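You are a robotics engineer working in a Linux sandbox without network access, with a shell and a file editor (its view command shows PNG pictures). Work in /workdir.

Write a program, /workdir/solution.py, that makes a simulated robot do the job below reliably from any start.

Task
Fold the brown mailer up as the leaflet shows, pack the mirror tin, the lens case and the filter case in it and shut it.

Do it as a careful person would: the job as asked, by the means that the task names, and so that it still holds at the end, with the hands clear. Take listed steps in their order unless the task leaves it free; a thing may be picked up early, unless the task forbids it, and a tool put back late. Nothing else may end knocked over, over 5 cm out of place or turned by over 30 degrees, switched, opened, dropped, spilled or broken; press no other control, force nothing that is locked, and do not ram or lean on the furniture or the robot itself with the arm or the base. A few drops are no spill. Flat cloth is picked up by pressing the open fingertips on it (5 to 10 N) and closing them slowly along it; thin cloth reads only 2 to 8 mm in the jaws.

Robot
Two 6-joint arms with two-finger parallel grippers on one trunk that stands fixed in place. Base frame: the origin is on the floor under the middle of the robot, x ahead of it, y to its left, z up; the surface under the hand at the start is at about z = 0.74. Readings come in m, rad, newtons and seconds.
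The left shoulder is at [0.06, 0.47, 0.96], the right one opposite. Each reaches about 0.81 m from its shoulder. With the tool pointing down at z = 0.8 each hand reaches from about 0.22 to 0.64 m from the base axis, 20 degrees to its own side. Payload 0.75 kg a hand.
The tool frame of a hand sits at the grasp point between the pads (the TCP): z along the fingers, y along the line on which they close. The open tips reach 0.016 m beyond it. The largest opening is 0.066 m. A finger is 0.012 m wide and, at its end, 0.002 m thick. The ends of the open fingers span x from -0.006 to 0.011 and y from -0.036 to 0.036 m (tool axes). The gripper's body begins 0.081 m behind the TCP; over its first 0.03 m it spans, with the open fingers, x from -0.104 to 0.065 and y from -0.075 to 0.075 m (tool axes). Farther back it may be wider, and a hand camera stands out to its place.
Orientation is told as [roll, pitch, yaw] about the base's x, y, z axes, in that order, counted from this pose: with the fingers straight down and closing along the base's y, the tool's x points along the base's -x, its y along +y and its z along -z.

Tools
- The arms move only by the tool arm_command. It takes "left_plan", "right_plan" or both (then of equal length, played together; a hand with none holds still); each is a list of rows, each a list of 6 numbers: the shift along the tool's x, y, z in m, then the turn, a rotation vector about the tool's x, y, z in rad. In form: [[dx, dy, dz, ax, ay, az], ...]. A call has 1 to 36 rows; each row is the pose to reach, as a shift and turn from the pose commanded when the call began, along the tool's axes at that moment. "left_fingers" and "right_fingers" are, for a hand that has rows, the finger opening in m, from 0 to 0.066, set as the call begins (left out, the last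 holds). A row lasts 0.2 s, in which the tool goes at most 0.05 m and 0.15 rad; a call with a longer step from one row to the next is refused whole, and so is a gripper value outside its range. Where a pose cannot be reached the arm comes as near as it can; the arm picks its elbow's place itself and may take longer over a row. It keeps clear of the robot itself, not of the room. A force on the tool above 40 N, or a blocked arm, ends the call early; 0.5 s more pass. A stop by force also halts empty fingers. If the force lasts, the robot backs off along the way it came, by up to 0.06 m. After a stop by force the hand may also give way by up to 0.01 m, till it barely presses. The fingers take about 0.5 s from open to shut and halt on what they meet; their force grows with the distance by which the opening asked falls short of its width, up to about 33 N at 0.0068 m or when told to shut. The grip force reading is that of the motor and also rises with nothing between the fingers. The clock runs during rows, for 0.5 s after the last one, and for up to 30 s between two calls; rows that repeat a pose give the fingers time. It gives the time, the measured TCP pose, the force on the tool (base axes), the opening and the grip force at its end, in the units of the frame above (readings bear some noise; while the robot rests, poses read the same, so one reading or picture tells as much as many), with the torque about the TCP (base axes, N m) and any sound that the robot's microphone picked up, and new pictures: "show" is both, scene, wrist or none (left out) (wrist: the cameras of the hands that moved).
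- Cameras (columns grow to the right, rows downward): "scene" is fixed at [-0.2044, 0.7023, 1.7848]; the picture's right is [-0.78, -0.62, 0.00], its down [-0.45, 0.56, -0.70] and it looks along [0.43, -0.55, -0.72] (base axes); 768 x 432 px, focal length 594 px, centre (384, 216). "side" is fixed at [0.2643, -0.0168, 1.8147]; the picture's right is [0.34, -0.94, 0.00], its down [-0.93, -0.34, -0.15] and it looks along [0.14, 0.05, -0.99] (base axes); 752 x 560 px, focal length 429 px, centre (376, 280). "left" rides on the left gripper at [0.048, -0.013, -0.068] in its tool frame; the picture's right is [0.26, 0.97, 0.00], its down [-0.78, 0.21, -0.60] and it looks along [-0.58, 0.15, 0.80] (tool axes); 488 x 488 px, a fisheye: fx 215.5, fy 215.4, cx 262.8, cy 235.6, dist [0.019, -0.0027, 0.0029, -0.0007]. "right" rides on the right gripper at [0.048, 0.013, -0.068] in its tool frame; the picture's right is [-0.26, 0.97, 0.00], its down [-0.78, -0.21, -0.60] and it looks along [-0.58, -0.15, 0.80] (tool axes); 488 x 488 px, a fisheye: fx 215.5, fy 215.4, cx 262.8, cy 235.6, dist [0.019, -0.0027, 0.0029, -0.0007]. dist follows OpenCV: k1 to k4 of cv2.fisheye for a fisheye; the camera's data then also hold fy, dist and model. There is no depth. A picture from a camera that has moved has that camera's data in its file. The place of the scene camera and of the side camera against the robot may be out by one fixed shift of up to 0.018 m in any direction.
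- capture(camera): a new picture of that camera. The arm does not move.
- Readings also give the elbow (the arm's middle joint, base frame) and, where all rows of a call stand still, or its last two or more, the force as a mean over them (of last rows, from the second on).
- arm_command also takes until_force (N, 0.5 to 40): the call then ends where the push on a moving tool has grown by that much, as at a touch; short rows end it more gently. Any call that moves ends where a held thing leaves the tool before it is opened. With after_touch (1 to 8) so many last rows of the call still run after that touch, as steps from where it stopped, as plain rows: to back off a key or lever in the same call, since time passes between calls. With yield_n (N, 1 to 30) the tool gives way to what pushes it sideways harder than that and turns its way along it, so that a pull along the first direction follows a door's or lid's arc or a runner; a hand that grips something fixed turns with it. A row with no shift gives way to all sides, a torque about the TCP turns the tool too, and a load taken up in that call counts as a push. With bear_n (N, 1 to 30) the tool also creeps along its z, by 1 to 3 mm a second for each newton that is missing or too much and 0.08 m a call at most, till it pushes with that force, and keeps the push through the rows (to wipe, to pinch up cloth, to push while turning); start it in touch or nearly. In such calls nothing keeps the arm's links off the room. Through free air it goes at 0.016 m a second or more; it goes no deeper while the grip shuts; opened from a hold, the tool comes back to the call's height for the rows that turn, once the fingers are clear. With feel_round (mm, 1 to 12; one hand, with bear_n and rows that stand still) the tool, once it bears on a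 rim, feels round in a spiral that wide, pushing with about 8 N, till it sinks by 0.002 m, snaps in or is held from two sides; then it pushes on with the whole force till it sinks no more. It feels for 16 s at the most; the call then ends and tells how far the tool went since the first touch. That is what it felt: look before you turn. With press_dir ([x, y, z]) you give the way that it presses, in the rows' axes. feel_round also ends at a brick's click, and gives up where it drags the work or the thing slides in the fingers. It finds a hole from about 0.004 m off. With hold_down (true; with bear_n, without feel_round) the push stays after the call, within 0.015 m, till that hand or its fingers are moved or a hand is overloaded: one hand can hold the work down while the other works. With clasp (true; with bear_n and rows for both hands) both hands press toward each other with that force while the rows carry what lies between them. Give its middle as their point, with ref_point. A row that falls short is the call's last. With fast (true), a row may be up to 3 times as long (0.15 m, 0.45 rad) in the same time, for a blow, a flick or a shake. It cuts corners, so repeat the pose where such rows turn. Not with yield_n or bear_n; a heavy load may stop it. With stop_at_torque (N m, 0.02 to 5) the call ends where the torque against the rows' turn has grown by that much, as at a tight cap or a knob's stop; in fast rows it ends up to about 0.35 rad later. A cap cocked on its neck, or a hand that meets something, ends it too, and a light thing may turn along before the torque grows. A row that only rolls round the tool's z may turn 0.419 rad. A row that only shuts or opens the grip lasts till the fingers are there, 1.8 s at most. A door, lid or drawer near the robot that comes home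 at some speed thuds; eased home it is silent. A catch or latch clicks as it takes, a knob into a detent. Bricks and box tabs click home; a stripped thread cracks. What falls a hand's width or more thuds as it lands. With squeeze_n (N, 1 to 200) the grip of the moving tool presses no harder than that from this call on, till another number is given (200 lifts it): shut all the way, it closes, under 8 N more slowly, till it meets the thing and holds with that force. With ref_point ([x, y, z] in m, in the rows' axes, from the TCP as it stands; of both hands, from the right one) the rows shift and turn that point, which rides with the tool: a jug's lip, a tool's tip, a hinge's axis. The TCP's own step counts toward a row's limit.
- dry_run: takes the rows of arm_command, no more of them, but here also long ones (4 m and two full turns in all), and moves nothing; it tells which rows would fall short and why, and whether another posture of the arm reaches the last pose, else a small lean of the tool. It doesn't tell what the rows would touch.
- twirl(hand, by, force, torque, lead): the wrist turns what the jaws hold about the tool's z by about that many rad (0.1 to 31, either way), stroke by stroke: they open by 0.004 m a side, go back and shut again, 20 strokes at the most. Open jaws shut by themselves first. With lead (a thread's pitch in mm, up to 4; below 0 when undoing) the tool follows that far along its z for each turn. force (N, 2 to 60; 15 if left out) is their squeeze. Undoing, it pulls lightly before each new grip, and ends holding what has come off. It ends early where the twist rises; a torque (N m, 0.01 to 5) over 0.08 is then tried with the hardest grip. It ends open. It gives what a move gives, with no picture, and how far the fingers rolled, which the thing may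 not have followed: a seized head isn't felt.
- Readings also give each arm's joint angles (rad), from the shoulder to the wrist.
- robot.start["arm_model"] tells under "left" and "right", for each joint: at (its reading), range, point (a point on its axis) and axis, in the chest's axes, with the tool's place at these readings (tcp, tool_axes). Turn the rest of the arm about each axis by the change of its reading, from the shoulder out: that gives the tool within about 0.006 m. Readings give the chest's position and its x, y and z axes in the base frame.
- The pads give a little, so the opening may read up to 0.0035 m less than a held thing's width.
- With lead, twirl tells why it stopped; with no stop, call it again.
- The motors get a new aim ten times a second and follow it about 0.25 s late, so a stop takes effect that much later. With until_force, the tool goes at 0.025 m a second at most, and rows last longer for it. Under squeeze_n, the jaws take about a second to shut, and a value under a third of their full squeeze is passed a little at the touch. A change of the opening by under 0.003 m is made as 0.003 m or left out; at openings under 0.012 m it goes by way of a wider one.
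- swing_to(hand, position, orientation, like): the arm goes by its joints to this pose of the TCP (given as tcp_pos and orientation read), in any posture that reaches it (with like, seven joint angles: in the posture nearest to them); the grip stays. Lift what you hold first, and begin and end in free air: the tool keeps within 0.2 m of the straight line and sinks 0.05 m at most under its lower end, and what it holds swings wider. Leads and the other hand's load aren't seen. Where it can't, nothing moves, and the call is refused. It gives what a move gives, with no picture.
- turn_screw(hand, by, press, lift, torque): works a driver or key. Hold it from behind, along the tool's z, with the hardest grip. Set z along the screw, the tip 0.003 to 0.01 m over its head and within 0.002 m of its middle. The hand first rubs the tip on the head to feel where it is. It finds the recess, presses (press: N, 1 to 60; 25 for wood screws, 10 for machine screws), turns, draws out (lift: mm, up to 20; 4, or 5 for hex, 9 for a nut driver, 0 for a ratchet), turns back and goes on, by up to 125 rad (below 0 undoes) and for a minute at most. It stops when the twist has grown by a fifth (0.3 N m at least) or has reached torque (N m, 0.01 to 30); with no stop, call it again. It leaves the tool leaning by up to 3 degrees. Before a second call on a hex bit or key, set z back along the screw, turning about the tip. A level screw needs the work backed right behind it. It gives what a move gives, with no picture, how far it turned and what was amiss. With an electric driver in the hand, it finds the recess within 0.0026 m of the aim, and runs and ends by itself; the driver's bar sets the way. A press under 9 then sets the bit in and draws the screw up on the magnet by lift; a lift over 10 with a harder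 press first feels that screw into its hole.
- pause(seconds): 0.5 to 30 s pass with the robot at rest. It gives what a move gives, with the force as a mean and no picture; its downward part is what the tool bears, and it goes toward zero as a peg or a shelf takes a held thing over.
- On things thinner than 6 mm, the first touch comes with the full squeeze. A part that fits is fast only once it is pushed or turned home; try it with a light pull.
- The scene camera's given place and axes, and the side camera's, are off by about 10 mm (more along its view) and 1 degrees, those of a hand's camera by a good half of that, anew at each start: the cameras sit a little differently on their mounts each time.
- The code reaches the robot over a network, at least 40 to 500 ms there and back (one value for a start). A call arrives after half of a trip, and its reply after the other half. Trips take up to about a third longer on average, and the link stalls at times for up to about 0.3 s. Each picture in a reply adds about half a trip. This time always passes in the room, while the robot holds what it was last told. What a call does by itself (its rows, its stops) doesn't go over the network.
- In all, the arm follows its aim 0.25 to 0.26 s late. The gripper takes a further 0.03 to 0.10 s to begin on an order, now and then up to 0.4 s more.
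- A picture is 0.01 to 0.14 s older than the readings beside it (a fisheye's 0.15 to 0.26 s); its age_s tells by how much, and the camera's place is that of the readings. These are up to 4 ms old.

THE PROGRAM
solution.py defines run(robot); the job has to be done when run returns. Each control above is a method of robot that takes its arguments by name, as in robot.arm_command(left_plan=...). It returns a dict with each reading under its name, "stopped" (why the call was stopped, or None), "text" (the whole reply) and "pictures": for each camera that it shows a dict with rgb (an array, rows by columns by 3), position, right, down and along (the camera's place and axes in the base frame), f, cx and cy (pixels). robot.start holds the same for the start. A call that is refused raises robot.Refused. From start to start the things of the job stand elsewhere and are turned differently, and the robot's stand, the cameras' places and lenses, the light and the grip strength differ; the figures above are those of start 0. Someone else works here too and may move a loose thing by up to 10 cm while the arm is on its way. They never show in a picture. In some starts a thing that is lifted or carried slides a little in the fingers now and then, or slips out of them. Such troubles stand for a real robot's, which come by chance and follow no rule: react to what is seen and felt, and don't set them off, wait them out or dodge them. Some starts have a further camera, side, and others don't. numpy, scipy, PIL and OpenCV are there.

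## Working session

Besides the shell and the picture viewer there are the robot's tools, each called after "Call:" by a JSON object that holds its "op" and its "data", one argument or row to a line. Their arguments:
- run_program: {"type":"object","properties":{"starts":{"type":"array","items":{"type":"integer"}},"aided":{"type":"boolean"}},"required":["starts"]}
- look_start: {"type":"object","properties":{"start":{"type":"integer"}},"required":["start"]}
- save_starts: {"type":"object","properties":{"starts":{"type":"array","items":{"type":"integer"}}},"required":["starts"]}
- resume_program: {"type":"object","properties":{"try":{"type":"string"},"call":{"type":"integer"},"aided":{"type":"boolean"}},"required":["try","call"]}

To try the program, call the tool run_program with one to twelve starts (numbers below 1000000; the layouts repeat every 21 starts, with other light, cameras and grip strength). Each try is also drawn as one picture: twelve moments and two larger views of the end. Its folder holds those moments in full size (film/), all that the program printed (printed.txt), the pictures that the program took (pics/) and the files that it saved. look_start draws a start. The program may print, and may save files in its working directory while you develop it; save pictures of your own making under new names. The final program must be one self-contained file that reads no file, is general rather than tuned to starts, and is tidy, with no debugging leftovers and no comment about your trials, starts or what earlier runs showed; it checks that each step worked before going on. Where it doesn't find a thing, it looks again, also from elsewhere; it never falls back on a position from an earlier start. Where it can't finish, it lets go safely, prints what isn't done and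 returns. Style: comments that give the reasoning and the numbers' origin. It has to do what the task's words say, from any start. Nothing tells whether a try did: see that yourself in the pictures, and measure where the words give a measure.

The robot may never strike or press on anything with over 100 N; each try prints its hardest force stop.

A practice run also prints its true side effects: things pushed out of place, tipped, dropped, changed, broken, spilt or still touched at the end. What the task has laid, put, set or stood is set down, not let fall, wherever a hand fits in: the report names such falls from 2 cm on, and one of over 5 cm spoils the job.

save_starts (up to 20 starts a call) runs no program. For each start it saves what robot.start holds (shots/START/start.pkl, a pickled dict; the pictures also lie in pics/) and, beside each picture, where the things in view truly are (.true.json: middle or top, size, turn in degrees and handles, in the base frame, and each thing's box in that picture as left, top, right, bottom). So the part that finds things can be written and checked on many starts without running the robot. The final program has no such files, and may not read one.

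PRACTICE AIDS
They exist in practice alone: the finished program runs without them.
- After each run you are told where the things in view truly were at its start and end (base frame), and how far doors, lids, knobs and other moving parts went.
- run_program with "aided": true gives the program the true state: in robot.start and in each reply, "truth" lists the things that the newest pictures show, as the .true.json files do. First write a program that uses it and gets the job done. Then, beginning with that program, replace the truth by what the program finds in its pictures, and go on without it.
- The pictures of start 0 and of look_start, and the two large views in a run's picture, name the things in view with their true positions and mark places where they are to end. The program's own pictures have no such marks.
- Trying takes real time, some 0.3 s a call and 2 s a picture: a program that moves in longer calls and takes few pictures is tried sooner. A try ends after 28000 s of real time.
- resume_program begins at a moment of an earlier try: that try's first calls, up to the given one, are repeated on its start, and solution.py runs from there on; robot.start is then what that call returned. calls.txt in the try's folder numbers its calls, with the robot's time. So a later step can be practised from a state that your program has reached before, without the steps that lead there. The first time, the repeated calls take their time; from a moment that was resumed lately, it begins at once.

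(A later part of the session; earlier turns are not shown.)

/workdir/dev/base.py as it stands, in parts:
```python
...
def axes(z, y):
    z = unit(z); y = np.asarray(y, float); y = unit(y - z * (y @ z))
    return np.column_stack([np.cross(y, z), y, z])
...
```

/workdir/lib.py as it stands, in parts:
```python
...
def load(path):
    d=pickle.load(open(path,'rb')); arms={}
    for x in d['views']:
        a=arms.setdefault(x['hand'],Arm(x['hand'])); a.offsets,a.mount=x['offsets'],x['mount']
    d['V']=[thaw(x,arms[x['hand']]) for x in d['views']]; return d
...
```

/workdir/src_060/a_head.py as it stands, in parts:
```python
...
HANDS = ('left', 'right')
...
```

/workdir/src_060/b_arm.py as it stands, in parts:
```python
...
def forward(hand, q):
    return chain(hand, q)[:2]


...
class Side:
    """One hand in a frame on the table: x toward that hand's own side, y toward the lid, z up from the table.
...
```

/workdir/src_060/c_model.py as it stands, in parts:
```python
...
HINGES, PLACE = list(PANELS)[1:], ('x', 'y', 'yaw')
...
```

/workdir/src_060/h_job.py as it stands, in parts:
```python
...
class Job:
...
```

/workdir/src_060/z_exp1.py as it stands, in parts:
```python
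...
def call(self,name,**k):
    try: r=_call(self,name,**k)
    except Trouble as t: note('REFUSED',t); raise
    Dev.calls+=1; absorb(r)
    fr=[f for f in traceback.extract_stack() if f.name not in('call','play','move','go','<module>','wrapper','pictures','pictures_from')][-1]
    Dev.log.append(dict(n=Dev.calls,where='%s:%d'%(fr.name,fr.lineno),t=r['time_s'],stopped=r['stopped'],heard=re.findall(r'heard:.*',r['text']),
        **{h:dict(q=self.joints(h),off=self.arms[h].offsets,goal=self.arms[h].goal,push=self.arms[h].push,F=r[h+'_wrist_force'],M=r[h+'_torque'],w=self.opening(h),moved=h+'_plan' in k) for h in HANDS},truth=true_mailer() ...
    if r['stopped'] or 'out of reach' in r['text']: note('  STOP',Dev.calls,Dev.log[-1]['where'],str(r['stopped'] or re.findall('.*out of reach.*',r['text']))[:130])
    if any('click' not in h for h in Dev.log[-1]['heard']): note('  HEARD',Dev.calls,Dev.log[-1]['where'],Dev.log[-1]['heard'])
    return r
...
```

```bash
cd /workdir && cat > hook.py <<'E'
_go=Side.go
def go(self,plan,fingers=None,**k):
    if isinstance(plan,list) and len(plan)==7 and traceback.extract_stack()[-2].name=='shut_lid':
        for p in plan: _go(self,p,fingers,**k)
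    else: _go(self,plan,fingers,**k)
Side.go=go
_att=Job.attempt
def attempt(self,step,hand):
    _att(self,step,hand)
    if step is shut_lid: raise SystemExit
def work(self,stages):
    try: stages[0][1](self)
    except SystemExit: pass
    return []
Job.attempt=attempt; Job.work=work
E
sed -i "s/if f.name not in('call','play','move','go',/if f.name not in('call','play','move','go','_go',/" src/z_exp1.py; python3 build.py exp1 060_start27:519 060_start21:515
```

```text
(no output)
```

Call:
{"op": "resume_program", "data": {
  "try": "060_start27",
  "call": 519,
  "aided": true
}}

```text
start 27: the program ran to its end; ended at 1129 s after 0 calls; force stops 0; side effects: none; picture: runs/063_start27/film.png
truly, at the start (base frame, m): brown mailer middle [0.312, 0.051, 0.741], turned -112.0 degrees; mirror tin middle [0.268, 0.269, 0.748], turned -87.0 degrees; brown mailer inside top [0.316, 0.049, 0.743], turned -112.0 degrees; lens case middle [0.328, 0.388, 0.748], turned 98.0 degrees; filter case middle [0.384, -0.217, 0.748], turned 38.0 degrees; brown mailer left inner wall middle [0.383, 0.223, 0.741], turned to -0.0 degrees (shut 90.0, open 0.0); brown mailer right outer wall middle [0.266, -0.063, 0.741], turned to -0.0 degrees (shut 90.0, open 0.0); brown mailer right wall top middle [0.254, -0.093, 0.741], turned to -0.0 degrees (shut 90.0, open 0.0); brown mailer right back ear middle [0.343, -0.083, 0.741], turned to 0.0 degrees (shut 90.0, open 0.0); brown mailer right inner wall middle [0.242, -0.122, 0.741], turned to -0.0 degrees (shut 90.0, open 0.0); brown mailer right front ear middle [0.196, -0.024, 0.741], turned to -0.0 degrees (shut 90.0, open 0.0); brown mailer left wall top middle [0.371, 0.194, 0.741], turned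 to -0.0 degrees (shut 90.0, open 0.0); brown mailer back wall middle [0.387, 0.02, 0.741], turned to -0.0 degrees (shut 90.0, open 0.0); brown mailer right lid wing middle [0.421, -0.105, 0.741], turned to 0.0 degrees (shut 90.0, open 0.0); brown mailer front wall middle [0.238, 0.081, 0.741], turned to 0.0 degrees (shut 90.0, open 0.0); brown mailer left outer wall middle [0.359, 0.164, 0.741], turned to -0.0 degrees (shut 90.0, open 0.0)
truly, at the end (base frame, m): brown mailer middle [0.403, -0.007, 0.741], turned -89.0 degrees; mirror tin middle [0.423, 0.04, 0.751], turned 122.0 degrees; brown mailer inside top [0.407, -0.007, 0.743], turned -89.0 degrees; lens case middle [0.422, -0.053, 0.751], turned -88.0 degrees; filter case middle [0.402, -0.009, 0.751], turned -180.0 degrees; brown mailer right lid wing middle [0.432, -0.088, 0.849], turned to 93.3 degrees (shut 90.0, open 0.0); brown mailer left lid wing middle [0.429, 0.074, 0.849], turned to 92.6 degrees (shut 90.0, open 0.0); brown mailer right wall top middle [0.405, -0.098, 0.799], turned to 95.0 degrees (shut 90.0, open 0.0); brown mailer left wall top middle [0.402, 0.083, 0.799], turned to 93.3 degrees (shut 90.0, open 0.0); brown mailer right outer wall middle [0.405, -0.101, 0.771], turned to 89.6 degrees (shut 90.0, open 0.0); brown mailer right inner wall middle [0.404, -0.094, 0.771], turned to 85.0 degrees (shut 90.0, open 0.0); brown mailer left outer wall middle [0.402, 0.086, 0.771], turned to 89.5 degrees (shut 90.0, open 0.0); brown mailer left inner wall middle [0.402, 0.079, 0.771], turned to 86.0 degrees (shut 90.0, open 0.0); brown mailer left front ear middle [0.373, 0.082, 0.769], turned to 89.4 degrees (shut 90.0, open 0.0); brown mailer tuck flap middle [0.431, -0.007, 0.916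], turned to 44.8 degrees (shut 90.0, open 0.0); brown mailer lid middle [0.452, -0.007, 0.849], turned to 1.9 degrees (shut 90.0, open 0.0)
truly, parts that move: brown mailer left inner wall turns from 90 (shut) to 0 (open) degrees: -0 at the start, -0 to 86 on the way, 86 at the end; brown mailer right outer wall turns from 90 (shut) to 0 (open) degrees: -0 at the start, -0 to 89.6 on the way, 89.6 at the end; brown mailer right wall top turns from 90 (shut) to 0 (open) degrees: -0 at the start, -0 to 95 on the way, 95 at the end; brown mailer right back ear turns from 90 (shut) to 0 (open) degrees: 0 at the start, 0 to 0 on the way, 0 at the end; brown mailer right inner wall turns from 90 (shut) to 0 (open) degrees: -0 at the start, -0 to 85 on the way, 85 at the end; brown mailer right front ear turns from 90 (shut) to 0 (open) degrees: -0 at the start, -0 to -0 on the way, -0 at the end; brown mailer left wall top turns from 90 (shut) to 0 (open) degrees: -0 at the start, -0 to 93.3 on the way, 93.3 at the end; brown mailer back wall turns from 90 (shut) to 0 (open) degrees: -0 at the start, -0 to -0 on the way, -0 at the end
left [] 1128.5
```

Call:
{"op": "resume_program", "data": {
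  "try": "060_start21",
  "call": 515,
  "aided": true
}}

```text
start 21: the program ran to its end; ended at 1156 s after 0 calls; force stops 0; side effects: none; picture: runs/064_start21/film.png
truly, at the start (base frame, m): brown mailer middle [0.479, -0.033, 0.741], turned 115.0 degrees; mirror tin middle [0.416, 0.387, 0.748], turned -90.0 degrees; brown mailer inside top [0.475, -0.035, 0.743], turned 115.0 degrees; lens case middle [0.579, 0.35, 0.748], turned -40.0 degrees; filter case middle [0.321, -0.344, 0.748], turned 132.0 degrees; brown mailer right inner wall middle [0.401, 0.136, 0.741], turned to -0.0 degrees (shut 90.0, open 0.0); brown mailer right wall top middle [0.414, 0.108, 0.741], turned to -0.0 degrees (shut 90.0, open 0.0); brown mailer lid middle [0.334, -0.1, 0.741], turned to -0.0 degrees (shut 90.0, open 0.0); brown mailer left lid wing middle [0.376, -0.193, 0.741], turned to 0.0 degrees (shut 90.0, open 0.0); brown mailer tuck flap middle [0.265, -0.131, 0.741], turned to -0.0 degrees (shut 90.0, open 0.0); brown mailer right front ear middle [0.504, 0.102, 0.741], turned to -0.0 degrees (shut 90.0, open 0.0); brown mailer right outer wall middle [0.428, 0.078, 0.741], turned to -0.0 degrees (shut 90.0, open 0.0); brown mailer back wall middle [0.405, -0.067, 0.741], turned to -0.0 degrees (shut 90.0, open 0.0); brown mailer left back ear middle [0.454, -0.168, 0.741], turned to 0.0 degrees (shut 90.0, open 0.0); brown mailer right lid wing middle [0.291, -0.006, 0.741], turned to 0.0 degrees (shut 90.0, open 0.0); brown mailer right back ear middle [0.36, 0.036, 0.741], turned to 0.0 degrees (shut 90.0, open 0.0)
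truly, at the end (base frame, m): brown mailer middle [0.392, -0.001, 0.742], turned -95.0 degrees; mirror tin middle [0.411, 0.044, 0.751], turned 99.0 degrees; brown mailer inside top [0.396, -0.001, 0.743], turned -95.0 degrees; lens case middle [0.408, -0.047, 0.751], turned 177.0 degrees; filter case middle [0.389, -0.002, 0.751], turned -5.0 degrees; brown mailer right lid wing middle [0.414, -0.083, 0.849], turned to 93.8 degrees (shut 90.0, open 0.0); brown mailer left lid wing middle [0.427, 0.078, 0.849], turned to 93.9 degrees (shut 90.0, open 0.0); brown mailer left wall top middle [0.4, 0.089, 0.799], turned to 92.5 degrees (shut 90.0, open 0.0); brown mailer right wall top middle [0.385, -0.09, 0.799], turned to 95.0 degrees (shut 90.0, open 0.0); brown mailer left outer wall middle [0.4, 0.093, 0.771], turned to 89.5 degrees (shut 90.0, open 0.0); brown mailer right outer wall middle [0.385, -0.094, 0.771], turned to 89.5 degrees (shut 90.0, open 0.0); brown mailer left inner wall middle [0.399, 0.086, 0.771], turned to 86.7 degrees (shut 90.0, open 0.0); brown mailer right inner wall middle [0.385, -0.087, 0.771], turned to 84.3 degrees (shut 90.0, open 0.0); brown mailer right front ear middle [0.356, -0.088, 0.769], turned to 89.4 degrees (shut 90.0, open 0.0); brown mailer tuck flap middle [0.42, -0.003, 0.915], turned to 48.1 degrees (shut 90.0, open 0.0); brown mailer lid middle [0.442, -0.004, 0.849], turned to 2.0 degrees (shut 90.0, open 0.0)
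truly, parts that move: brown mailer right inner wall turns from 90 (shut) to 0 (open) degrees: -0 at the start, -0 to 84.3 on the way, 84.3 at the end; brown mailer right wall top turns from 90 (shut) to 0 (open) degrees: -0 at the start, -0 to 95 on the way, 95 at the end; brown mailer lid turns from 90 (shut) to 0 (open) degrees: -0 at the start, -0 to 2 on the way, 2 at the end; brown mailer left lid wing turns from 90 (shut) to 0 (open) degrees: 0 at the start, 0 to 93.9 on the way, 93.9 at the end; brown mailer tuck flap turns from 90 (shut) to 0 (open) degrees: -0 at the start, -0 to 48.1 on the way, 48.1 at the end; brown mailer right front ear turns from 90 (shut) to 0 (open) degrees: -0 at the start, -0 to 89.4 on the way, 89.4 at the end; brown mailer right outer wall turns from 90 (shut) to 0 (open) degrees: -0 at the start, -0 to 89.5 on the way, 89.5 at the end; brown mailer back wall turns from 90 (shut) to 0 (open) degrees: -0 at the start, -0 to -0 on the way, -0 at the end
left [] 1155.9
```

```bash
cd /workdir; python3 x7.py 063_start27 064_start21
```

```text
(no output)
```

```bash
cd /workdir && sed -i 's/    try: stages\[0\]\[1\](self)/    try: [f(self) for _,f in stages]/' hook.py; cat hook.py | tail -6
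```

```text
    if step is shut_lid: raise SystemExit
def work(self,stages):
    try: [f(self) for _,f in stages]
    except SystemExit: pass
    return []
Job.attempt=attempt; Job.work=work
```

Call:
{"op": "resume_program", "data": {
  "try": "060_start27",
  "call": 519,
  "aided": true
}}

```text
start 27: the program ran to its end; ended at 1164 s after 25 calls; force stops 0; side effects: none; picture: runs/065_start27/film.png
truly, at the start (base frame, m): brown mailer middle [0.312, 0.051, 0.741], turned -112.0 degrees; mirror tin middle [0.268, 0.269, 0.748], turned -87.0 degrees; brown mailer inside top [0.316, 0.049, 0.743], turned -112.0 degrees; lens case middle [0.328, 0.388, 0.748], turned 98.0 degrees; filter case middle [0.384, -0.217, 0.748], turned 38.0 degrees; brown mailer left inner wall middle [0.383, 0.223, 0.741], turned to -0.0 degrees (shut 90.0, open 0.0); brown mailer right outer wall middle [0.266, -0.063, 0.741], turned to -0.0 degrees (shut 90.0, open 0.0); brown mailer right wall top middle [0.254, -0.093, 0.741], turned to -0.0 degrees (shut 90.0, open 0.0); brown mailer right back ear middle [0.343, -0.083, 0.741], turned to 0.0 degrees (shut 90.0, open 0.0); brown mailer right inner wall middle [0.242, -0.122, 0.741], turned to -0.0 degrees (shut 90.0, open 0.0); brown mailer right front ear middle [0.196, -0.024, 0.741], turned to -0.0 degrees (shut 90.0, open 0.0); brown mailer left wall top middle [0.371, 0.194, 0.741], turned to -0.0 degrees (shut 90.0, open 0.0); brown mailer back wall middle [0.387, 0.02, 0.741], turned to -0.0 degrees (shut 90.0, open 0.0); brown mailer right lid wing middle [0.421, -0.105, 0.741], turned to 0.0 degrees (shut 90.0, open 0.0); brown mailer front wall middle [0.238, 0.081, 0.741], turned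 to 0.0 degrees (shut 90.0, open 0.0); brown mailer left outer wall middle [0.359, 0.164, 0.741], turned to -0.0 degrees (shut 90.0, open 0.0)
truly, at the end (base frame, m): brown mailer middle [0.385, -0.02, 0.741], turned -89.0 degrees; mirror tin middle [0.41, 0.028, 0.751], turned 119.0 degrees; brown mailer inside top [0.389, -0.02, 0.743], turned -89.0 degrees; lens case middle [0.406, -0.066, 0.751], turned -88.0 degrees; filter case middle [0.388, -0.021, 0.751], turned 180.0 degrees; brown mailer right lid wing middle [0.404, -0.1, 0.842], turned to 93.7 degrees (shut 90.0, open 0.0); brown mailer right wall top middle [0.386, -0.11, 0.799], turned to 94.9 degrees (shut 90.0, open 0.0); brown mailer left lid wing middle [0.403, 0.062, 0.842], turned to 92.4 degrees (shut 90.0, open 0.0); brown mailer left wall top middle [0.385, 0.071, 0.799], turned to 92.9 degrees (shut 90.0, open 0.0); brown mailer right outer wall middle [0.386, -0.113, 0.771], turned to 89.5 degrees (shut 90.0, open 0.0); brown mailer right inner wall middle [0.386, -0.106, 0.771], turned to 84.4 degrees (shut 90.0, open 0.0); brown mailer left outer wall middle [0.385, 0.074, 0.771], turned to 89.5 degrees (shut 90.0, open 0.0); brown mailer left inner wall middle [0.385, 0.067, 0.771], turned to 86.4 degrees (shut 90.0, open 0.0); brown mailer left front ear middle [0.356, 0.07, 0.769], turned to 89.4 degrees (shut 90.0, open 0.0); brown mailer tuck flap middle [0.384, -0.02, 0.896], turned to 70.4 degrees (shut 90.0, open 0.0); brown mailer lid middle [0.424, -0.019, 0.847], turned to 17.4 degrees (shut 90.0, open 0.0)
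truly, parts that move: brown mailer left inner wall turns from 90 (shut) to 0 (open) degrees: -0 at the start, -0 to 86.4 on the way, 86.4 at the end; brown mailer right outer wall turns from 90 (shut) to 0 (open) degrees: -0 at the start, -0 to 89.6 on the way, 89.5 at the end; brown mailer right wall top turns from 90 (shut) to 0 (open) degrees: -0 at the start, -0 to 95.3 on the way, 94.9 at the end; brown mailer right back ear turns from 90 (shut) to 0 (open) degrees: 0 at the start, 0 to 0 on the way, 0 at the end; brown mailer right inner wall turns from 90 (shut) to 0 (open) degrees: -0 at the start, -0 to 85 on the way, 84.4 at the end; brown mailer right front ear turns from 90 (shut) to 0 (open) degrees: -0 at the start, -0 to -0 on the way, -0 at the end; brown mailer left wall top turns from 90 (shut) to 0 (open) degrees: -0 at the start, -0 to 93.3 on the way, 92.9 at the end; brown mailer back wall turns from 90 (shut) to 0 (open) degrees: -0 at the start, -0 to 91.3 on the way, 87.8 at the end
A step was broken off: the lid has met something.
left [] 1163.6
```

Call:
{"op": "resume_program", "data": {
  "try": "060_start21",
  "call": 515,
  "aided": true
}}

```text
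start 21: the program ran to its end; ended at 1189 s after 21 calls; force stops 0; side effects: none; picture: runs/066_start21/film.png
truly, at the start (base frame, m): brown mailer middle [0.479, -0.033, 0.741], turned 115.0 degrees; mirror tin middle [0.416, 0.387, 0.748], turned -90.0 degrees; brown mailer inside top [0.475, -0.035, 0.743], turned 115.0 degrees; lens case middle [0.579, 0.35, 0.748], turned -40.0 degrees; filter case middle [0.321, -0.344, 0.748], turned 132.0 degrees; brown mailer right inner wall middle [0.401, 0.136, 0.741], turned to -0.0 degrees (shut 90.0, open 0.0); brown mailer right wall top middle [0.414, 0.108, 0.741], turned to -0.0 degrees (shut 90.0, open 0.0); brown mailer lid middle [0.334, -0.1, 0.741], turned to -0.0 degrees (shut 90.0, open 0.0); brown mailer left lid wing middle [0.376, -0.193, 0.741], turned to 0.0 degrees (shut 90.0, open 0.0); brown mailer tuck flap middle [0.265, -0.131, 0.741], turned to -0.0 degrees (shut 90.0, open 0.0); brown mailer right front ear middle [0.504, 0.102, 0.741], turned to -0.0 degrees (shut 90.0, open 0.0); brown mailer right outer wall middle [0.428, 0.078, 0.741], turned to -0.0 degrees (shut 90.0, open 0.0); brown mailer back wall middle [0.405, -0.067, 0.741], turned to -0.0 degrees (shut 90.0, open 0.0); brown mailer left back ear middle [0.454, -0.168, 0.741], turned to 0.0 degrees (shut 90.0, open 0.0); brown mailer right lid wing middle [0.291, -0.006, 0.741], turned to 0.0 degrees (shut 90.0, open 0.0); brown mailer right back ear middle [0.36, 0.036, 0.741], turned to 0.0 degrees (shut 90.0, open 0.0)
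truly, at the end (base frame, m): brown mailer left wall top middle [0.402, 0.087, 0.799], turned to 92.1 degrees (shut 90.0, open 0.0); brown mailer right wall top middle [0.381, -0.092, 0.799], turned to 94.9 degrees (shut 90.0, open 0.0); brown mailer left outer wall middle [0.402, 0.091, 0.771], turned to 89.5 degrees (shut 90.0, open 0.0); brown mailer right outer wall middle [0.38, -0.095, 0.771], turned to 89.5 degrees (shut 90.0, open 0.0); brown mailer left lid wing middle [0.402, 0.077, 0.776], turned to 93.9 degrees (shut 90.0, open 0.0); brown mailer left inner wall middle [0.401, 0.083, 0.771], turned to 87.2 degrees (shut 90.0, open 0.0); brown mailer right lid wing middle [0.383, -0.083, 0.776], turned to 93.7 degrees (shut 90.0, open 0.0); brown mailer right inner wall middle [0.381, -0.088, 0.771], turned to 84.4 degrees (shut 90.0, open 0.0); brown mailer lid middle [0.392, -0.002, 0.797], turned to 91.5 degrees (shut 90.0, open 0.0); brown mailer front wall middle [0.34, 0.004, 0.77], turned to 89.3 degrees (shut 90.0, open 0.0); brown mailer back wall middle [0.442, -0.008, 0.771], turned to 91.2 degrees (shut 90.0, open 0.0); leaflet middle [0.818, -0.073, 0.873], turned -90.0 degrees; acetone dropper middle [0.315, -0.602, 0.785], turned -90.0 degrees
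truly, parts that move: brown mailer right inner wall turns from 90 (shut) to 0 (open) degrees: -0 at the start, -0 to 84.4 on the way, 84.4 at the end; brown mailer right wall top turns from 90 (shut) to 0 (open) degrees: -0 at the start, -0 to 95.1 on the way, 94.9 at the end; brown mailer lid turns from 90 (shut) to 0 (open) degrees: -0 at the start, -0 to 91.5 on the way, 91.5 at the end; brown mailer left lid wing turns from 90 (shut) to 0 (open) degrees: 0 at the start, 0 to 93.9 on the way, 93.9 at the end; brown mailer tuck flap turns from 90 (shut) to 0 (open) degrees: -0 at the start, -0 to 116.9 on the way, 88 at the end; brown mailer right front ear turns from 90 (shut) to 0 (open) degrees: -0 at the start, -0 to 89.4 on the way, 89.4 at the end; brown mailer right outer wall turns from 90 (shut) to 0 (open) degrees: -0 at the start, -0 to 89.5 on the way, 89.5 at the end; brown mailer back wall turns from 90 (shut) to 0 (open) degrees: -0 at the start, -0 to 91.3 on the way, 91.2 at the end
left [] 1187.7
```

```bash
cd /workdir; python3 x7.py 065_start27 066_start21
```

```text
065_start27
  --
   522 l lid 2 tuck 45 | front r 25 gap 18 | rear s 128 gap 53 | tilt -0 w 58 box 0 0 0 lag [0, -5, -3] 
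   523 l lid 3 tuck 47 | front r 29 gap 4 | rear s 119 gap 38 | tilt -0 w 58 box 0 0 0 lag [1, 0, -1] 
   524 l lid 12 tuck 58 | front r 28 gap 3 | rear s 105 gap 34 | tilt -1 w 58 box 0 0 0 lag [0, -3, -5] 
   525 l lid 20 tuck 65 | front r 29 gap 2 | rear s 94 gap 28 | tilt -1 w 58 box 0 0 0 lag [1, -4, -7] 
   526 l lid 26 tuck 76 | front r 31 gap 3 | rear s 85 gap 23 | tilt -1 w 58 box 0 0 0 lag [1, -2, -7] 
   527 l lid 32 tuck 83 | front r 32 gap 3 | rear s 75 gap 17 | tilt -1 w 58 box 0 0 0 lag [2, 0, -7] 
   528 l lid 32 tuck 92 | front r 39 gap 4 | rear s 71 gap 9 | tilt -0 w 58 box 0 0 0 lag [3, 3, 0] 
   529 l lid 31 tuck 103 | front r 51 gap 4 | rear s 63 gap -0 | tilt 0 w 58 box 0 0 0 lag [3, 5, 3] 
   530 l lid 39 tuck 109 | front r 37 gap 3 | rear s 60 gap 0 | tilt -2 w 47 box -1 0 0 lag [4, 6, 5] 
   531 l lid 44 tuck 120 | front r 35 gap 4 | rear s 59 gap -0 | tilt 3 w 42 box -1 0 0 lag [4, 5, 5] STOP
   532 l lid 42 tuck 126 | front r 37 gap 4 | rear s 57 gap 1 | tilt 6 w 41 box -3 0 1 lag [2, 7, 4] 
   533 l lid 50 tuck 128 | front r 45 gap 5 | rear s 57 gap -1 | tilt 23 w 42 box -2 -1 0 lag [1, 10, 12] 
066_start21
  --
   518 l lid 2 tuck 48 | front r 21 gap 25 | rear s 131 gap 59 | tilt -0 w 58 box 0 0 0 lag [2, -1, 0] 
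   519 l lid 2 tuck 48 | front r 28 gap 6 | rear s 120 gap 41 | tilt 0 w 58 box 0 0 0 lag [0, 2, 0] 
   520 l lid 10 tuck 56 | front r 27 gap 5 | rear s 109 gap 37 | tilt -0 w 58 box 0 0 0 lag [0, 0, -1] 
   521 l lid 18 tuck 65 | front r 27 gap 5 | rear s 97 gap 33 | tilt -0 w 58 box 0 0 0 lag [0, -1, -2] 
   522 l lid 25 tuck 75 | front r 26 gap 5 | rear s 87 gap 29 | tilt -0 w 58 box 0 0 0 lag [1, 1, -2] 
   523 l lid 33 tuck 81 | front r 26 gap 4 | rear s 76 gap 24 | tilt -0 w 58 box 0 0 0 lag [1, 1, -2] 
   524 l lid 39 tuck 84 | front r 25 gap 4 | rear s 70 gap 21 | tilt 0 w 58 box 0 0 0 lag [1, 2, 2] 
   525 l lid 46 tuck 91 | front r 24 gap 4 | rear s 61 gap 16 | tilt -0 w 58 box 0 0 0 lag [1, 2, 3] 
   526 l lid 51 tuck 104 | front r 24 gap 4 | rear s 58 gap 5 | tilt -3 w 49 box 1 0 0 lag [1, 1, 0] 
   527 l lid 54 tuck 116 | front r 26 gap 2 | rear s 60 gap 3 | tilt 6 w 42 box 3 -1 -1 lag [1, 1, -1] 
   528 l lid 68 tuck 117 | front r 28 gap 2 | rear s 59 gap 3 | tilt 22 w 42 box 3 -1 -1 lag [1, 3, 2] 
   529 l lid 69 tuck 104 | front r 26 gap 5 | rear s 57 gap 2 | tilt 14 w 50 box 3 -1 -1 lag [1, 4, 0] 
   530 l lid 78 tuck 100 | front r 13 gap 18 | rear s 58 gap 3 | tilt 6 w 60 box 3 -1 -1 lag [2, 2, -4] 
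   532 l lid 93 tuck 88 | front r -7 gap 17 | rear s 58 gap 5 | tilt -0 w 59 box -1 -1 -2 lag [1, 0, 1] 
   533 l lid 93 tuck 88 | front r -96 gap 4 | rear s 41 gap 93 | tilt -0 w 60 box -1 -1 -2 lag [-2, 0, 0] 
```

```bash
cd /workdir && cat > x18.py <<'E'
exec(open('lib.py').read())
for run in sys.argv[1:]:
    L=pickle.load(open(f'runs/{run}/trace.pkl','rb')); looks=sorted(glob.glob(f'runs/{run}/look_*.pkl'))
    for i,e in enumerate(L[:-3]):
        if e['where'].startswith('pressing_side') and L[i+1]['where'].startswith('shut_lid') and L[i-1]['where'].startswith('pressing_side'):
            early=[p for p in looks if int(p[-7:-4])<e['n']]; d=pickle.load(open(early[-1] if early else looks[0],'rb')); off={k:d['fit'][k]-d['truth'][k] for k in PLACE}
            h=[h for h in HANDS if e[h]['moved']][0]; out=[]
            for k in (i-1,i,i+2,i+3):
                x=L[k][h]; t=L[k]['truth']; m=dict(t,**{k:t[k]+off[k] for k in PLACE}); F=Side(None,h,m); p,R=forward(h,x['q']+x['off'])
                out.append((F.axes.T@(p+R@[3.6,0,16]-F.origin)).round(1).tolist())
            print(run,e['n'],h[0],out[1:],'lid %.0f %.0f tuck %.0f'%(L[i+2]['truth']['lid'],L[i+3]['truth']['lid'],L[i+2]['truth']['tuck']),'wing %.0f'%L[i]['truth'][h+' wing'])
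            break
E
python3 x18.py 058_start{9,10,12,13,14,16} 059_start{1,19,20} 060_start{21,25,27,28,29,33,34,37,38,39}; cat fake.py | head -60
```

```text
058_start9 471 r [[88.8, -12.7, 65.2], [89.1, -11.8, 65.0], [89.1, -12.8, 65.0]] lid 48 49 tuck 92 wing 94
058_start10 522 r [[86.0, -13.4, 65.5], [86.1, -13.3, 64.7], [85.0, -14.2, 65.2]] lid 48 50 tuck 91 wing 94
058_start12 548 r [[88.5, -13.7, 62.9], [88.0, -13.3, 63.0], [86.7, -14.5, 62.1]] lid 51 55 tuck 91 wing 94
058_start13 510 r [[87.0, -14.2, 63.9], [86.4, -13.6, 64.9], [81.5, -18.1, 63.0]] lid 52 56 tuck 87 wing 94
058_start14 659 r [[90.3, -12.2, 62.1], [90.7, -11.4, 62.6], [90.6, -11.7, 62.6]] lid 50 55 tuck 95 wing 94
058_start16 533 r [[87.1, -11.7, 64.2], [86.4, -12.5, 64.3], [82.4, -17.3, 62.6]] lid 52 57 tuck 91 wing 94
059_start1 661 r [[87.9, -12.5, 64.2], [87.2, -12.7, 63.4], [86.6, -13.5, 63.4]] lid 36 42 tuck 98 wing 94
059_start19 526 r [[87.2, -12.6, 64.6], [87.4, -12.3, 64.5], [87.3, -12.5, 64.9]] lid 40 45 tuck 97 wing 93
059_start20 516 r [[88.7, -11.0, 63.9], [89.6, -10.7, 63.7], [90.0, -9.3, 64.1]] lid 40 49 tuck 98 wing 94
060_start21 517 r [[89.2, -13.3, 63.5], [87.7, -12.7, 63.8], [87.7, -12.7, 63.8]] lid 46 54 tuck 92 wing 94
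060_start25 496 r [[87.7, -14.0, 64.8], [86.9, -13.1, 65.4], [87.1, -13.3, 64.5]] lid 46 55 tuck 92 wing 94
060_start27 521 r [[83.0, -13.9, 65.0], [81.3, -14.5, 64.9], [80.9, -14.0, 65.6]] lid 34 35 tuck 100 wing 93
060_start28 508 r [[86.3, -14.4, 65.6], [85.3, -14.1, 64.8], [85.3, -14.1, 64.8]] lid 41 44 tuck 94 wing 94
060_start29 506 r [[85.7, -13.3, 64.4], [85.2, -12.2, 64.8], [84.9, -10.8, 65.0]] lid 47 50 tuck 94 wing 94
060_start33 546 r [[87.8, -16.2, 62.5], [87.3, -14.7, 62.9], [86.5, -15.1, 63.1]] lid 42 40 tuck 99 wing 94
060_start34 520 r [[87.7, -15.9, 64.3], [85.8, -15.0, 64.0], [85.4, -16.4, 64.0]] lid 48 58 tuck 93 wing 94
060_start37 544 r [[87.0, -12.1, 64.4], [86.4, -11.5, 63.9], [86.2, -10.9, 64.4]] lid 47 51 tuck 91 wing 94
060_start38 511 r [[87.5, -13.8, 66.0], [86.1, -13.7, 66.4], [86.1, -13.7, 66.4]] lid 36 39 tuck 96 wing 94
060_start39 522 r [[87.8, -13.6, 65.0], [87.4, -13.2, 64.8], [86.8, -14.0, 64.8]] lid 44 50 tuck 95 wing 95
exec(open('lib.py').read())
import traceback
from scipy.spatial import cKDTree
def hexa(c, n):
    U = np.stack(np.meshgrid(*[np.linspace(0, 1, k) for k in n], indexing='ij'), -1).reshape(-1, 3); U = U[((U == 0) | (U == 1)).any(1)]
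    r = A(c[0]) * (1 - U[:, 2:]) + A(c[1]) * U[:, 2:]
    return np.c_[r[:, 0] + (r[:, 1] - r[:, 0]) * U[:, 0], r[:, 2] + (r[:, 3] - r[:, 2]) * U[:, 1], r[:, 4]]
_hp={}
def hand_parts(h, w):
    if (h,w) in _hp: return _hp[h,w]
    g = w/2; s = MIRROR[h]; P = {}
    f = np.vstack([hexa(((-1.2, 8.5, g, g + 2.2, 16), (-17.2, 18, g + 4.3, g + 21.4, -30)), (4, 3, 14)), hexa(((-17.2, 18, g + 4.3, g + 21.4, -30), (-27, 30, g + 7, g + 33, -60)), (7, 5, 7)), hexa(((-27, 30, g + 7, g + 33, -60), (-22, 22, g + 5, g + 36, -81)), (7, 5, 4))])
    P['f+'] = f; P['f-'] = f * [1, -1, 1]
    P['rail'] = hexa(((-32, 28, -75, 75, -81), (-32, 28, -75, 75, -113)), (8, 18, 5))
    P['body'] = hexa(((-30, 30, -35, 35, -113), (-30, 30, -35, 35, -215)), (6, 6, 9))
    P['d405'] = np.vstack([hexa(((-104, -62, -22, 22, -100), (-98, -56, -22, 22, -138)), (6, 6, 5)), hexa(((-62, -30, -14, 14, -115), (-62, -30, -14, 14, -140)), (4, 3, 3))])
    P['fish'] = hexa(((36, 65, 13 * s - 14, 13 * s + 14, -62), (36, 65, 13 * s - 14, 13 * s + 14, -92)), (5, 5, 5))
    _hp[h,w]=(np.vstack(list(P.values())),sum([[k]*len(v) for k,v in P.items()],[])); return _hp[h,w]
def cloud(h,pose,w): P,n=hand_parts(h,round(w)); return pose[0]+P@pose[1].T,n
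def to_mailer(state,W):
    R,t=placed(state); L=np.einsum('pni,pij->pnj',W[None]-t[:,None],R); d=(np.einsum('pnj,pkj->pnk',L,PLANES[...,:3])-PLANES[:,None,:,3]).max(2)
    p,i=np.unravel_index(d.argmin(),d.shape); return d[p,i],list(PANELS)[p],i
class Fake:
    class Refused(Exception): pass
    def __init__(s,poses):
        s.pose=dict(poses); s.w={h:66. for h in HANDS}; s.t=0; s.rec=[]; s.start=s.reply(); s.grip=None
    def reply(s):
        r=dict(stopped=None,text='',time_s=s.t,pictures={})
        for h in HANDS: r[h+'_joint angles']=np.insert(inverse(h,*s.pose[h]),2,0); r[h+'_grip_width']=s.w[h]/1e3
        return r
    def pause(s,seconds): s.t+=seconds; return s.reply()
    def arm_command(s,**k):
        st=[f for f in traceback.extract_stack() if f.name not in('call','play','move','go','arm_command','<module>')]; fr=st[-1]
        base=dict(s.pose); H=[h for h in HANDS if h+'_plan' in k]; n=len(k[H[0]+'_plan']); assert n<=36
        for h in H:
            if h+'_fingers' in k: s.w[h]=k[h+'_fingers']*1e3 if (k[h+'_fingers']>0 or not s.grip) else s.grip
        rows=[]
        for i in range(n):
            for h in H:
                r=A(k[h+'_plan'][i]); new=(base[h][0]+base[h][1]@r[:3]*1e3,base[h][1]@rot(r[3:])); d=strides([s.pose[h],new])[0]; assert d[0]<50 and d[1]<.15,d
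                s.pose[h]=new
            rows.append(dict(s.pose))
        s.t+=n*.2+.8; s.rec.append((fr.name,fr.lineno,H,rows,dict(s.w))); return s.reply()
def fake_rig(place,pose=None):
    ps={h:Side(None,h,place).tip(*(pose or HOME))[:2] for h in HANDS}; f=Fake(ps); rig=Rig(f)
    for h in HANDS: rig.take_over(h); rig.arms[h].command=ps[h]; rig.arms[h].slack=lambda q:(np.zeros(6),np.full(6,1e-9))
    return f,rig
def report(f,states,lim=4,tips=False):
    for name,line,H,rows,w in f.rec:
        out={}
        def worst(k,d,txt):
            if k not in out or d<out[k][0]: out[k]=(d,txt)
        for row in rows:
            C={h:cloud(h,row[h],w[h]) for h in HANDS}
            d=cKDTree(C['left'][0]).query(C['right'][0],distance_upper_bound=30)[0].min()
            if d<20: worst('hands',d,'')
            for h in H:
                W,n=C[h]; q=inverse(h,*row[h]); far=np.linalg.norm(W-row[h][0],axis=1)>w[h]/2+22
                if q[4]<.22: worst(h[0]+'sing',np.degrees(q[4]),'')
                m=np.min([q-JOINT_LOW,JOINT_HIGH-q])
```

```bash
cd /workdir && python3 - <<'E'
import pickle,glob,numpy as np
for f in sorted(glob.glob('runs/05[789]_start*/trace.pkl')+glob.glob('runs/060_start*/trace.pkl')):
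    L=pickle.load(open(f,'rb')); out=[]
    for a,b in zip(L,L[1:]):
        if a['truth'] and b['truth']:
            d=np.hypot(a['truth']['x']-b['truth']['x'],a['truth']['y']-b['truth']['y'])
            w=b['where'].split(':')[0]
            if d>15 and w not in('drag','carry','holding_front','slide'): out.append((b['n'],w,round(d)))
    print(f.split('/')[1],out[:6])
E
grep -h -E "^  (mirr|lens|filt)1 " runs/060*/log.txt | wc -l;  grep -E "^  (mirr|lens|filt)[0-9]+ " runs/060_start2[157]/log.txt | cut -c6- | head -60
```

```text
057_start1 [(342, 'roll_side', 21)]
057_start2 []
057_start4 [(309, 'back_off', 20), (310, 'back_off', 20)]
057_start5 [(526, 'back_off', 19)]
057_start6 []
057_start7 []
058_start10 []
058_start12 [(250, 'lean_lid', 35), (279, 'lean_lid', 23)]
058_start13 []
058_start14 [(251, 'lean_lid', 25), (270, 'lean_lid', 34)]
058_start16 []
058_start17 []
058_start8 [(357, 'click_home', 19), (358, 'click_home', 51)]
058_start9 []
059_start1 []
059_start12 [(440, 'click_home', 15)]
059_start13 []
059_start16 []
059_start17 []
059_start18 []
059_start19 [(555, 'shut_lid', 15), (624, 'shut_lid', 19), (638, 'shut_lid', 15)]
059_start20 [(545, 'shut_lid', 15), (628, 'shut_lid', 18)]
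059_start4 []
059_start6 [(317, 'click_home', 15), (413, 'click_home', 15)]
059_start7 []
059_start8 []
060_start21 [(525, 'shut_lid', 16), (526, 'shut_lid', 108), (534, 'pressing_side', 98), (535, 'pressing_side', 21), (536, 'pressing_side', 29), (546, 'pressing_side', 83)]
060_start25 [(502, 'pressing_side', 24), (506, 'shut_lid', 92), (522, 'let_go', 53), (562, 'shut_lid', 15), (563, 'shut_lid', 25), (587, 'shut_lid', 17)]
060_start27 [(528, 'pressing_side', 41), (545, 'shut_lid', 16), (546, 'pressing_side', 23), (550, 'shut_lid', 15), (580, 'shut_lid', 16), (581, 'pressing_side', 31)]
060_start28 [(516, 'shut_lid', 17), (517, 'shut_lid', 18), (547, 'shut_lid', 16), (548, 'pressing_side', 32), (565, 'shut_lid', 16), (566, 'pressing_side', 22)]
060_start29 [(514, 'shut_lid', 19), (515, 'shut_lid', 98), (516, 'look', 20), (549, 'pressing_side', 17), (553, 'shut_lid', 22), (624, 'pressing_side', 31)]
060_start33 [(554, 'shut_lid', 19), (555, 'shut_lid', 28), (586, 'shut_lid', 19), (587, 'pressing_side', 26), (605, 'pressing_side', 26), (629, 'shut_lid', 26)]
060_start34 []
060_start37 [(583, 'pressing_side', 21), (586, 'shut_lid', 16), (602, 'shut_lid', 17), (603, 'pressing_side', 28), (628, 'pressing_side', 28), (631, 'shut_lid', 16)]
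060_start38 [(519, 'shut_lid', 23), (520, 'shut_lid', 16), (535, 'pressing_side', 18), (538, 'shut_lid', 16), (569, 'pressing_side', 18), (571, 'shut_lid', 21)]
060_start39 [(528, 'pressing_side', 16), (531, 'shut_lid', 70), (560, 'shut_lid', 16), (561, 'pressing_side', 30), (579, 'pressing_side', 22), (581, 'shut_lid', 19)]
52
060_start21/log.txt:  lens18 [7.0, -8.0, 91.0] 0.53
060_start21/log.txt:  filt18 [-3.0, -10.0, -6.0] 0.35
060_start21/log.txt:  mirr18 [4.0, -9.0, 90.0] 0.69
060_start21/log.txt:  lens1 [7.0, -12.0, 91.0] 0.60
060_start21/log.txt:  lens16 [6.0, -13.0, 85.0] 0.54
060_start21/log.txt:  filt16 [-3.0, -14.0, 0.0] 0.42
060_start21/log.txt:  mirr16 [4.0, -9.0, 90.0] 0.73
060_start21/log.txt:  mirr1 [4.0, -7.0, 90.0] 0.69
060_start21/log.txt:  lens1 [4.0, -9.0, 1.0] 0.79
060_start21/log.txt:  filt1 [-5.0, -10.0, 0.0] 0.69
060_start25/log.txt:  lens18 [1.0, -2.0, -1.0] 0.63
060_start25/log.txt:  filt18 [1.0, -2.0, 179.0] 0.43
060_start25/log.txt:  mirr18 [1.0, -4.0, 85.0] 0.80
060_start25/log.txt:  filt1 [1.0, -2.0, 179.0] 0.77
060_start25/log.txt:  mirr1 [1.0, -2.0, 85.0] 0.76
060_start25/log.txt:  lens16 [3.0, -4.0, -1.0] 0.50
060_start25/log.txt:  filt16 [2.0, -2.0, 180.0] 0.53
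060_start25/log.txt:  mirr16 [1.0, -2.0, 85.0] 0.67
060_start25/log.txt:  mirr1 [1.0, -4.0, 85.0] 0.69
060_start25/log.txt:  lens1 [1.0, -2.0, -1.0] 0.82
060_start25/log.txt:  filt1 [2.0, -4.0, 180.0] 0.79
060_start27/log.txt:  lens18 [-2.0, 2.0, -92.0] 0.68
060_start27/log.txt:  filt18 [-6.0, 1.0, 1.0] 0.43
060_start27/log.txt:  mirr18 [-2.0, 3.0, 87.0] 0.68
060_start27/log.txt:  filt1 [-2.0, 1.0, -2.0] 0.72
060_start27/log.txt:  mirr1 [-4.0, 1.0, 87.0] 0.71
060_start27/log.txt:  lens16 [-2.0, 4.0, -92.0] 0.64
060_start27/log.txt:  filt16 [-1.0, 8.0, 0.0] 0.35
060_start27/log.txt:  mirr16 [-6.0, 5.0, 72.0] 0.60
060_start27/log.txt:  mirr1 [-4.0, -1.0, 72.0] 0.64
060_start27/log.txt:  lens1 [-2.0, 0.0, -92.0] 0.82
060_start27/log.txt:  filt1 [-3.0, 0.0, 0.0] 0.72
```

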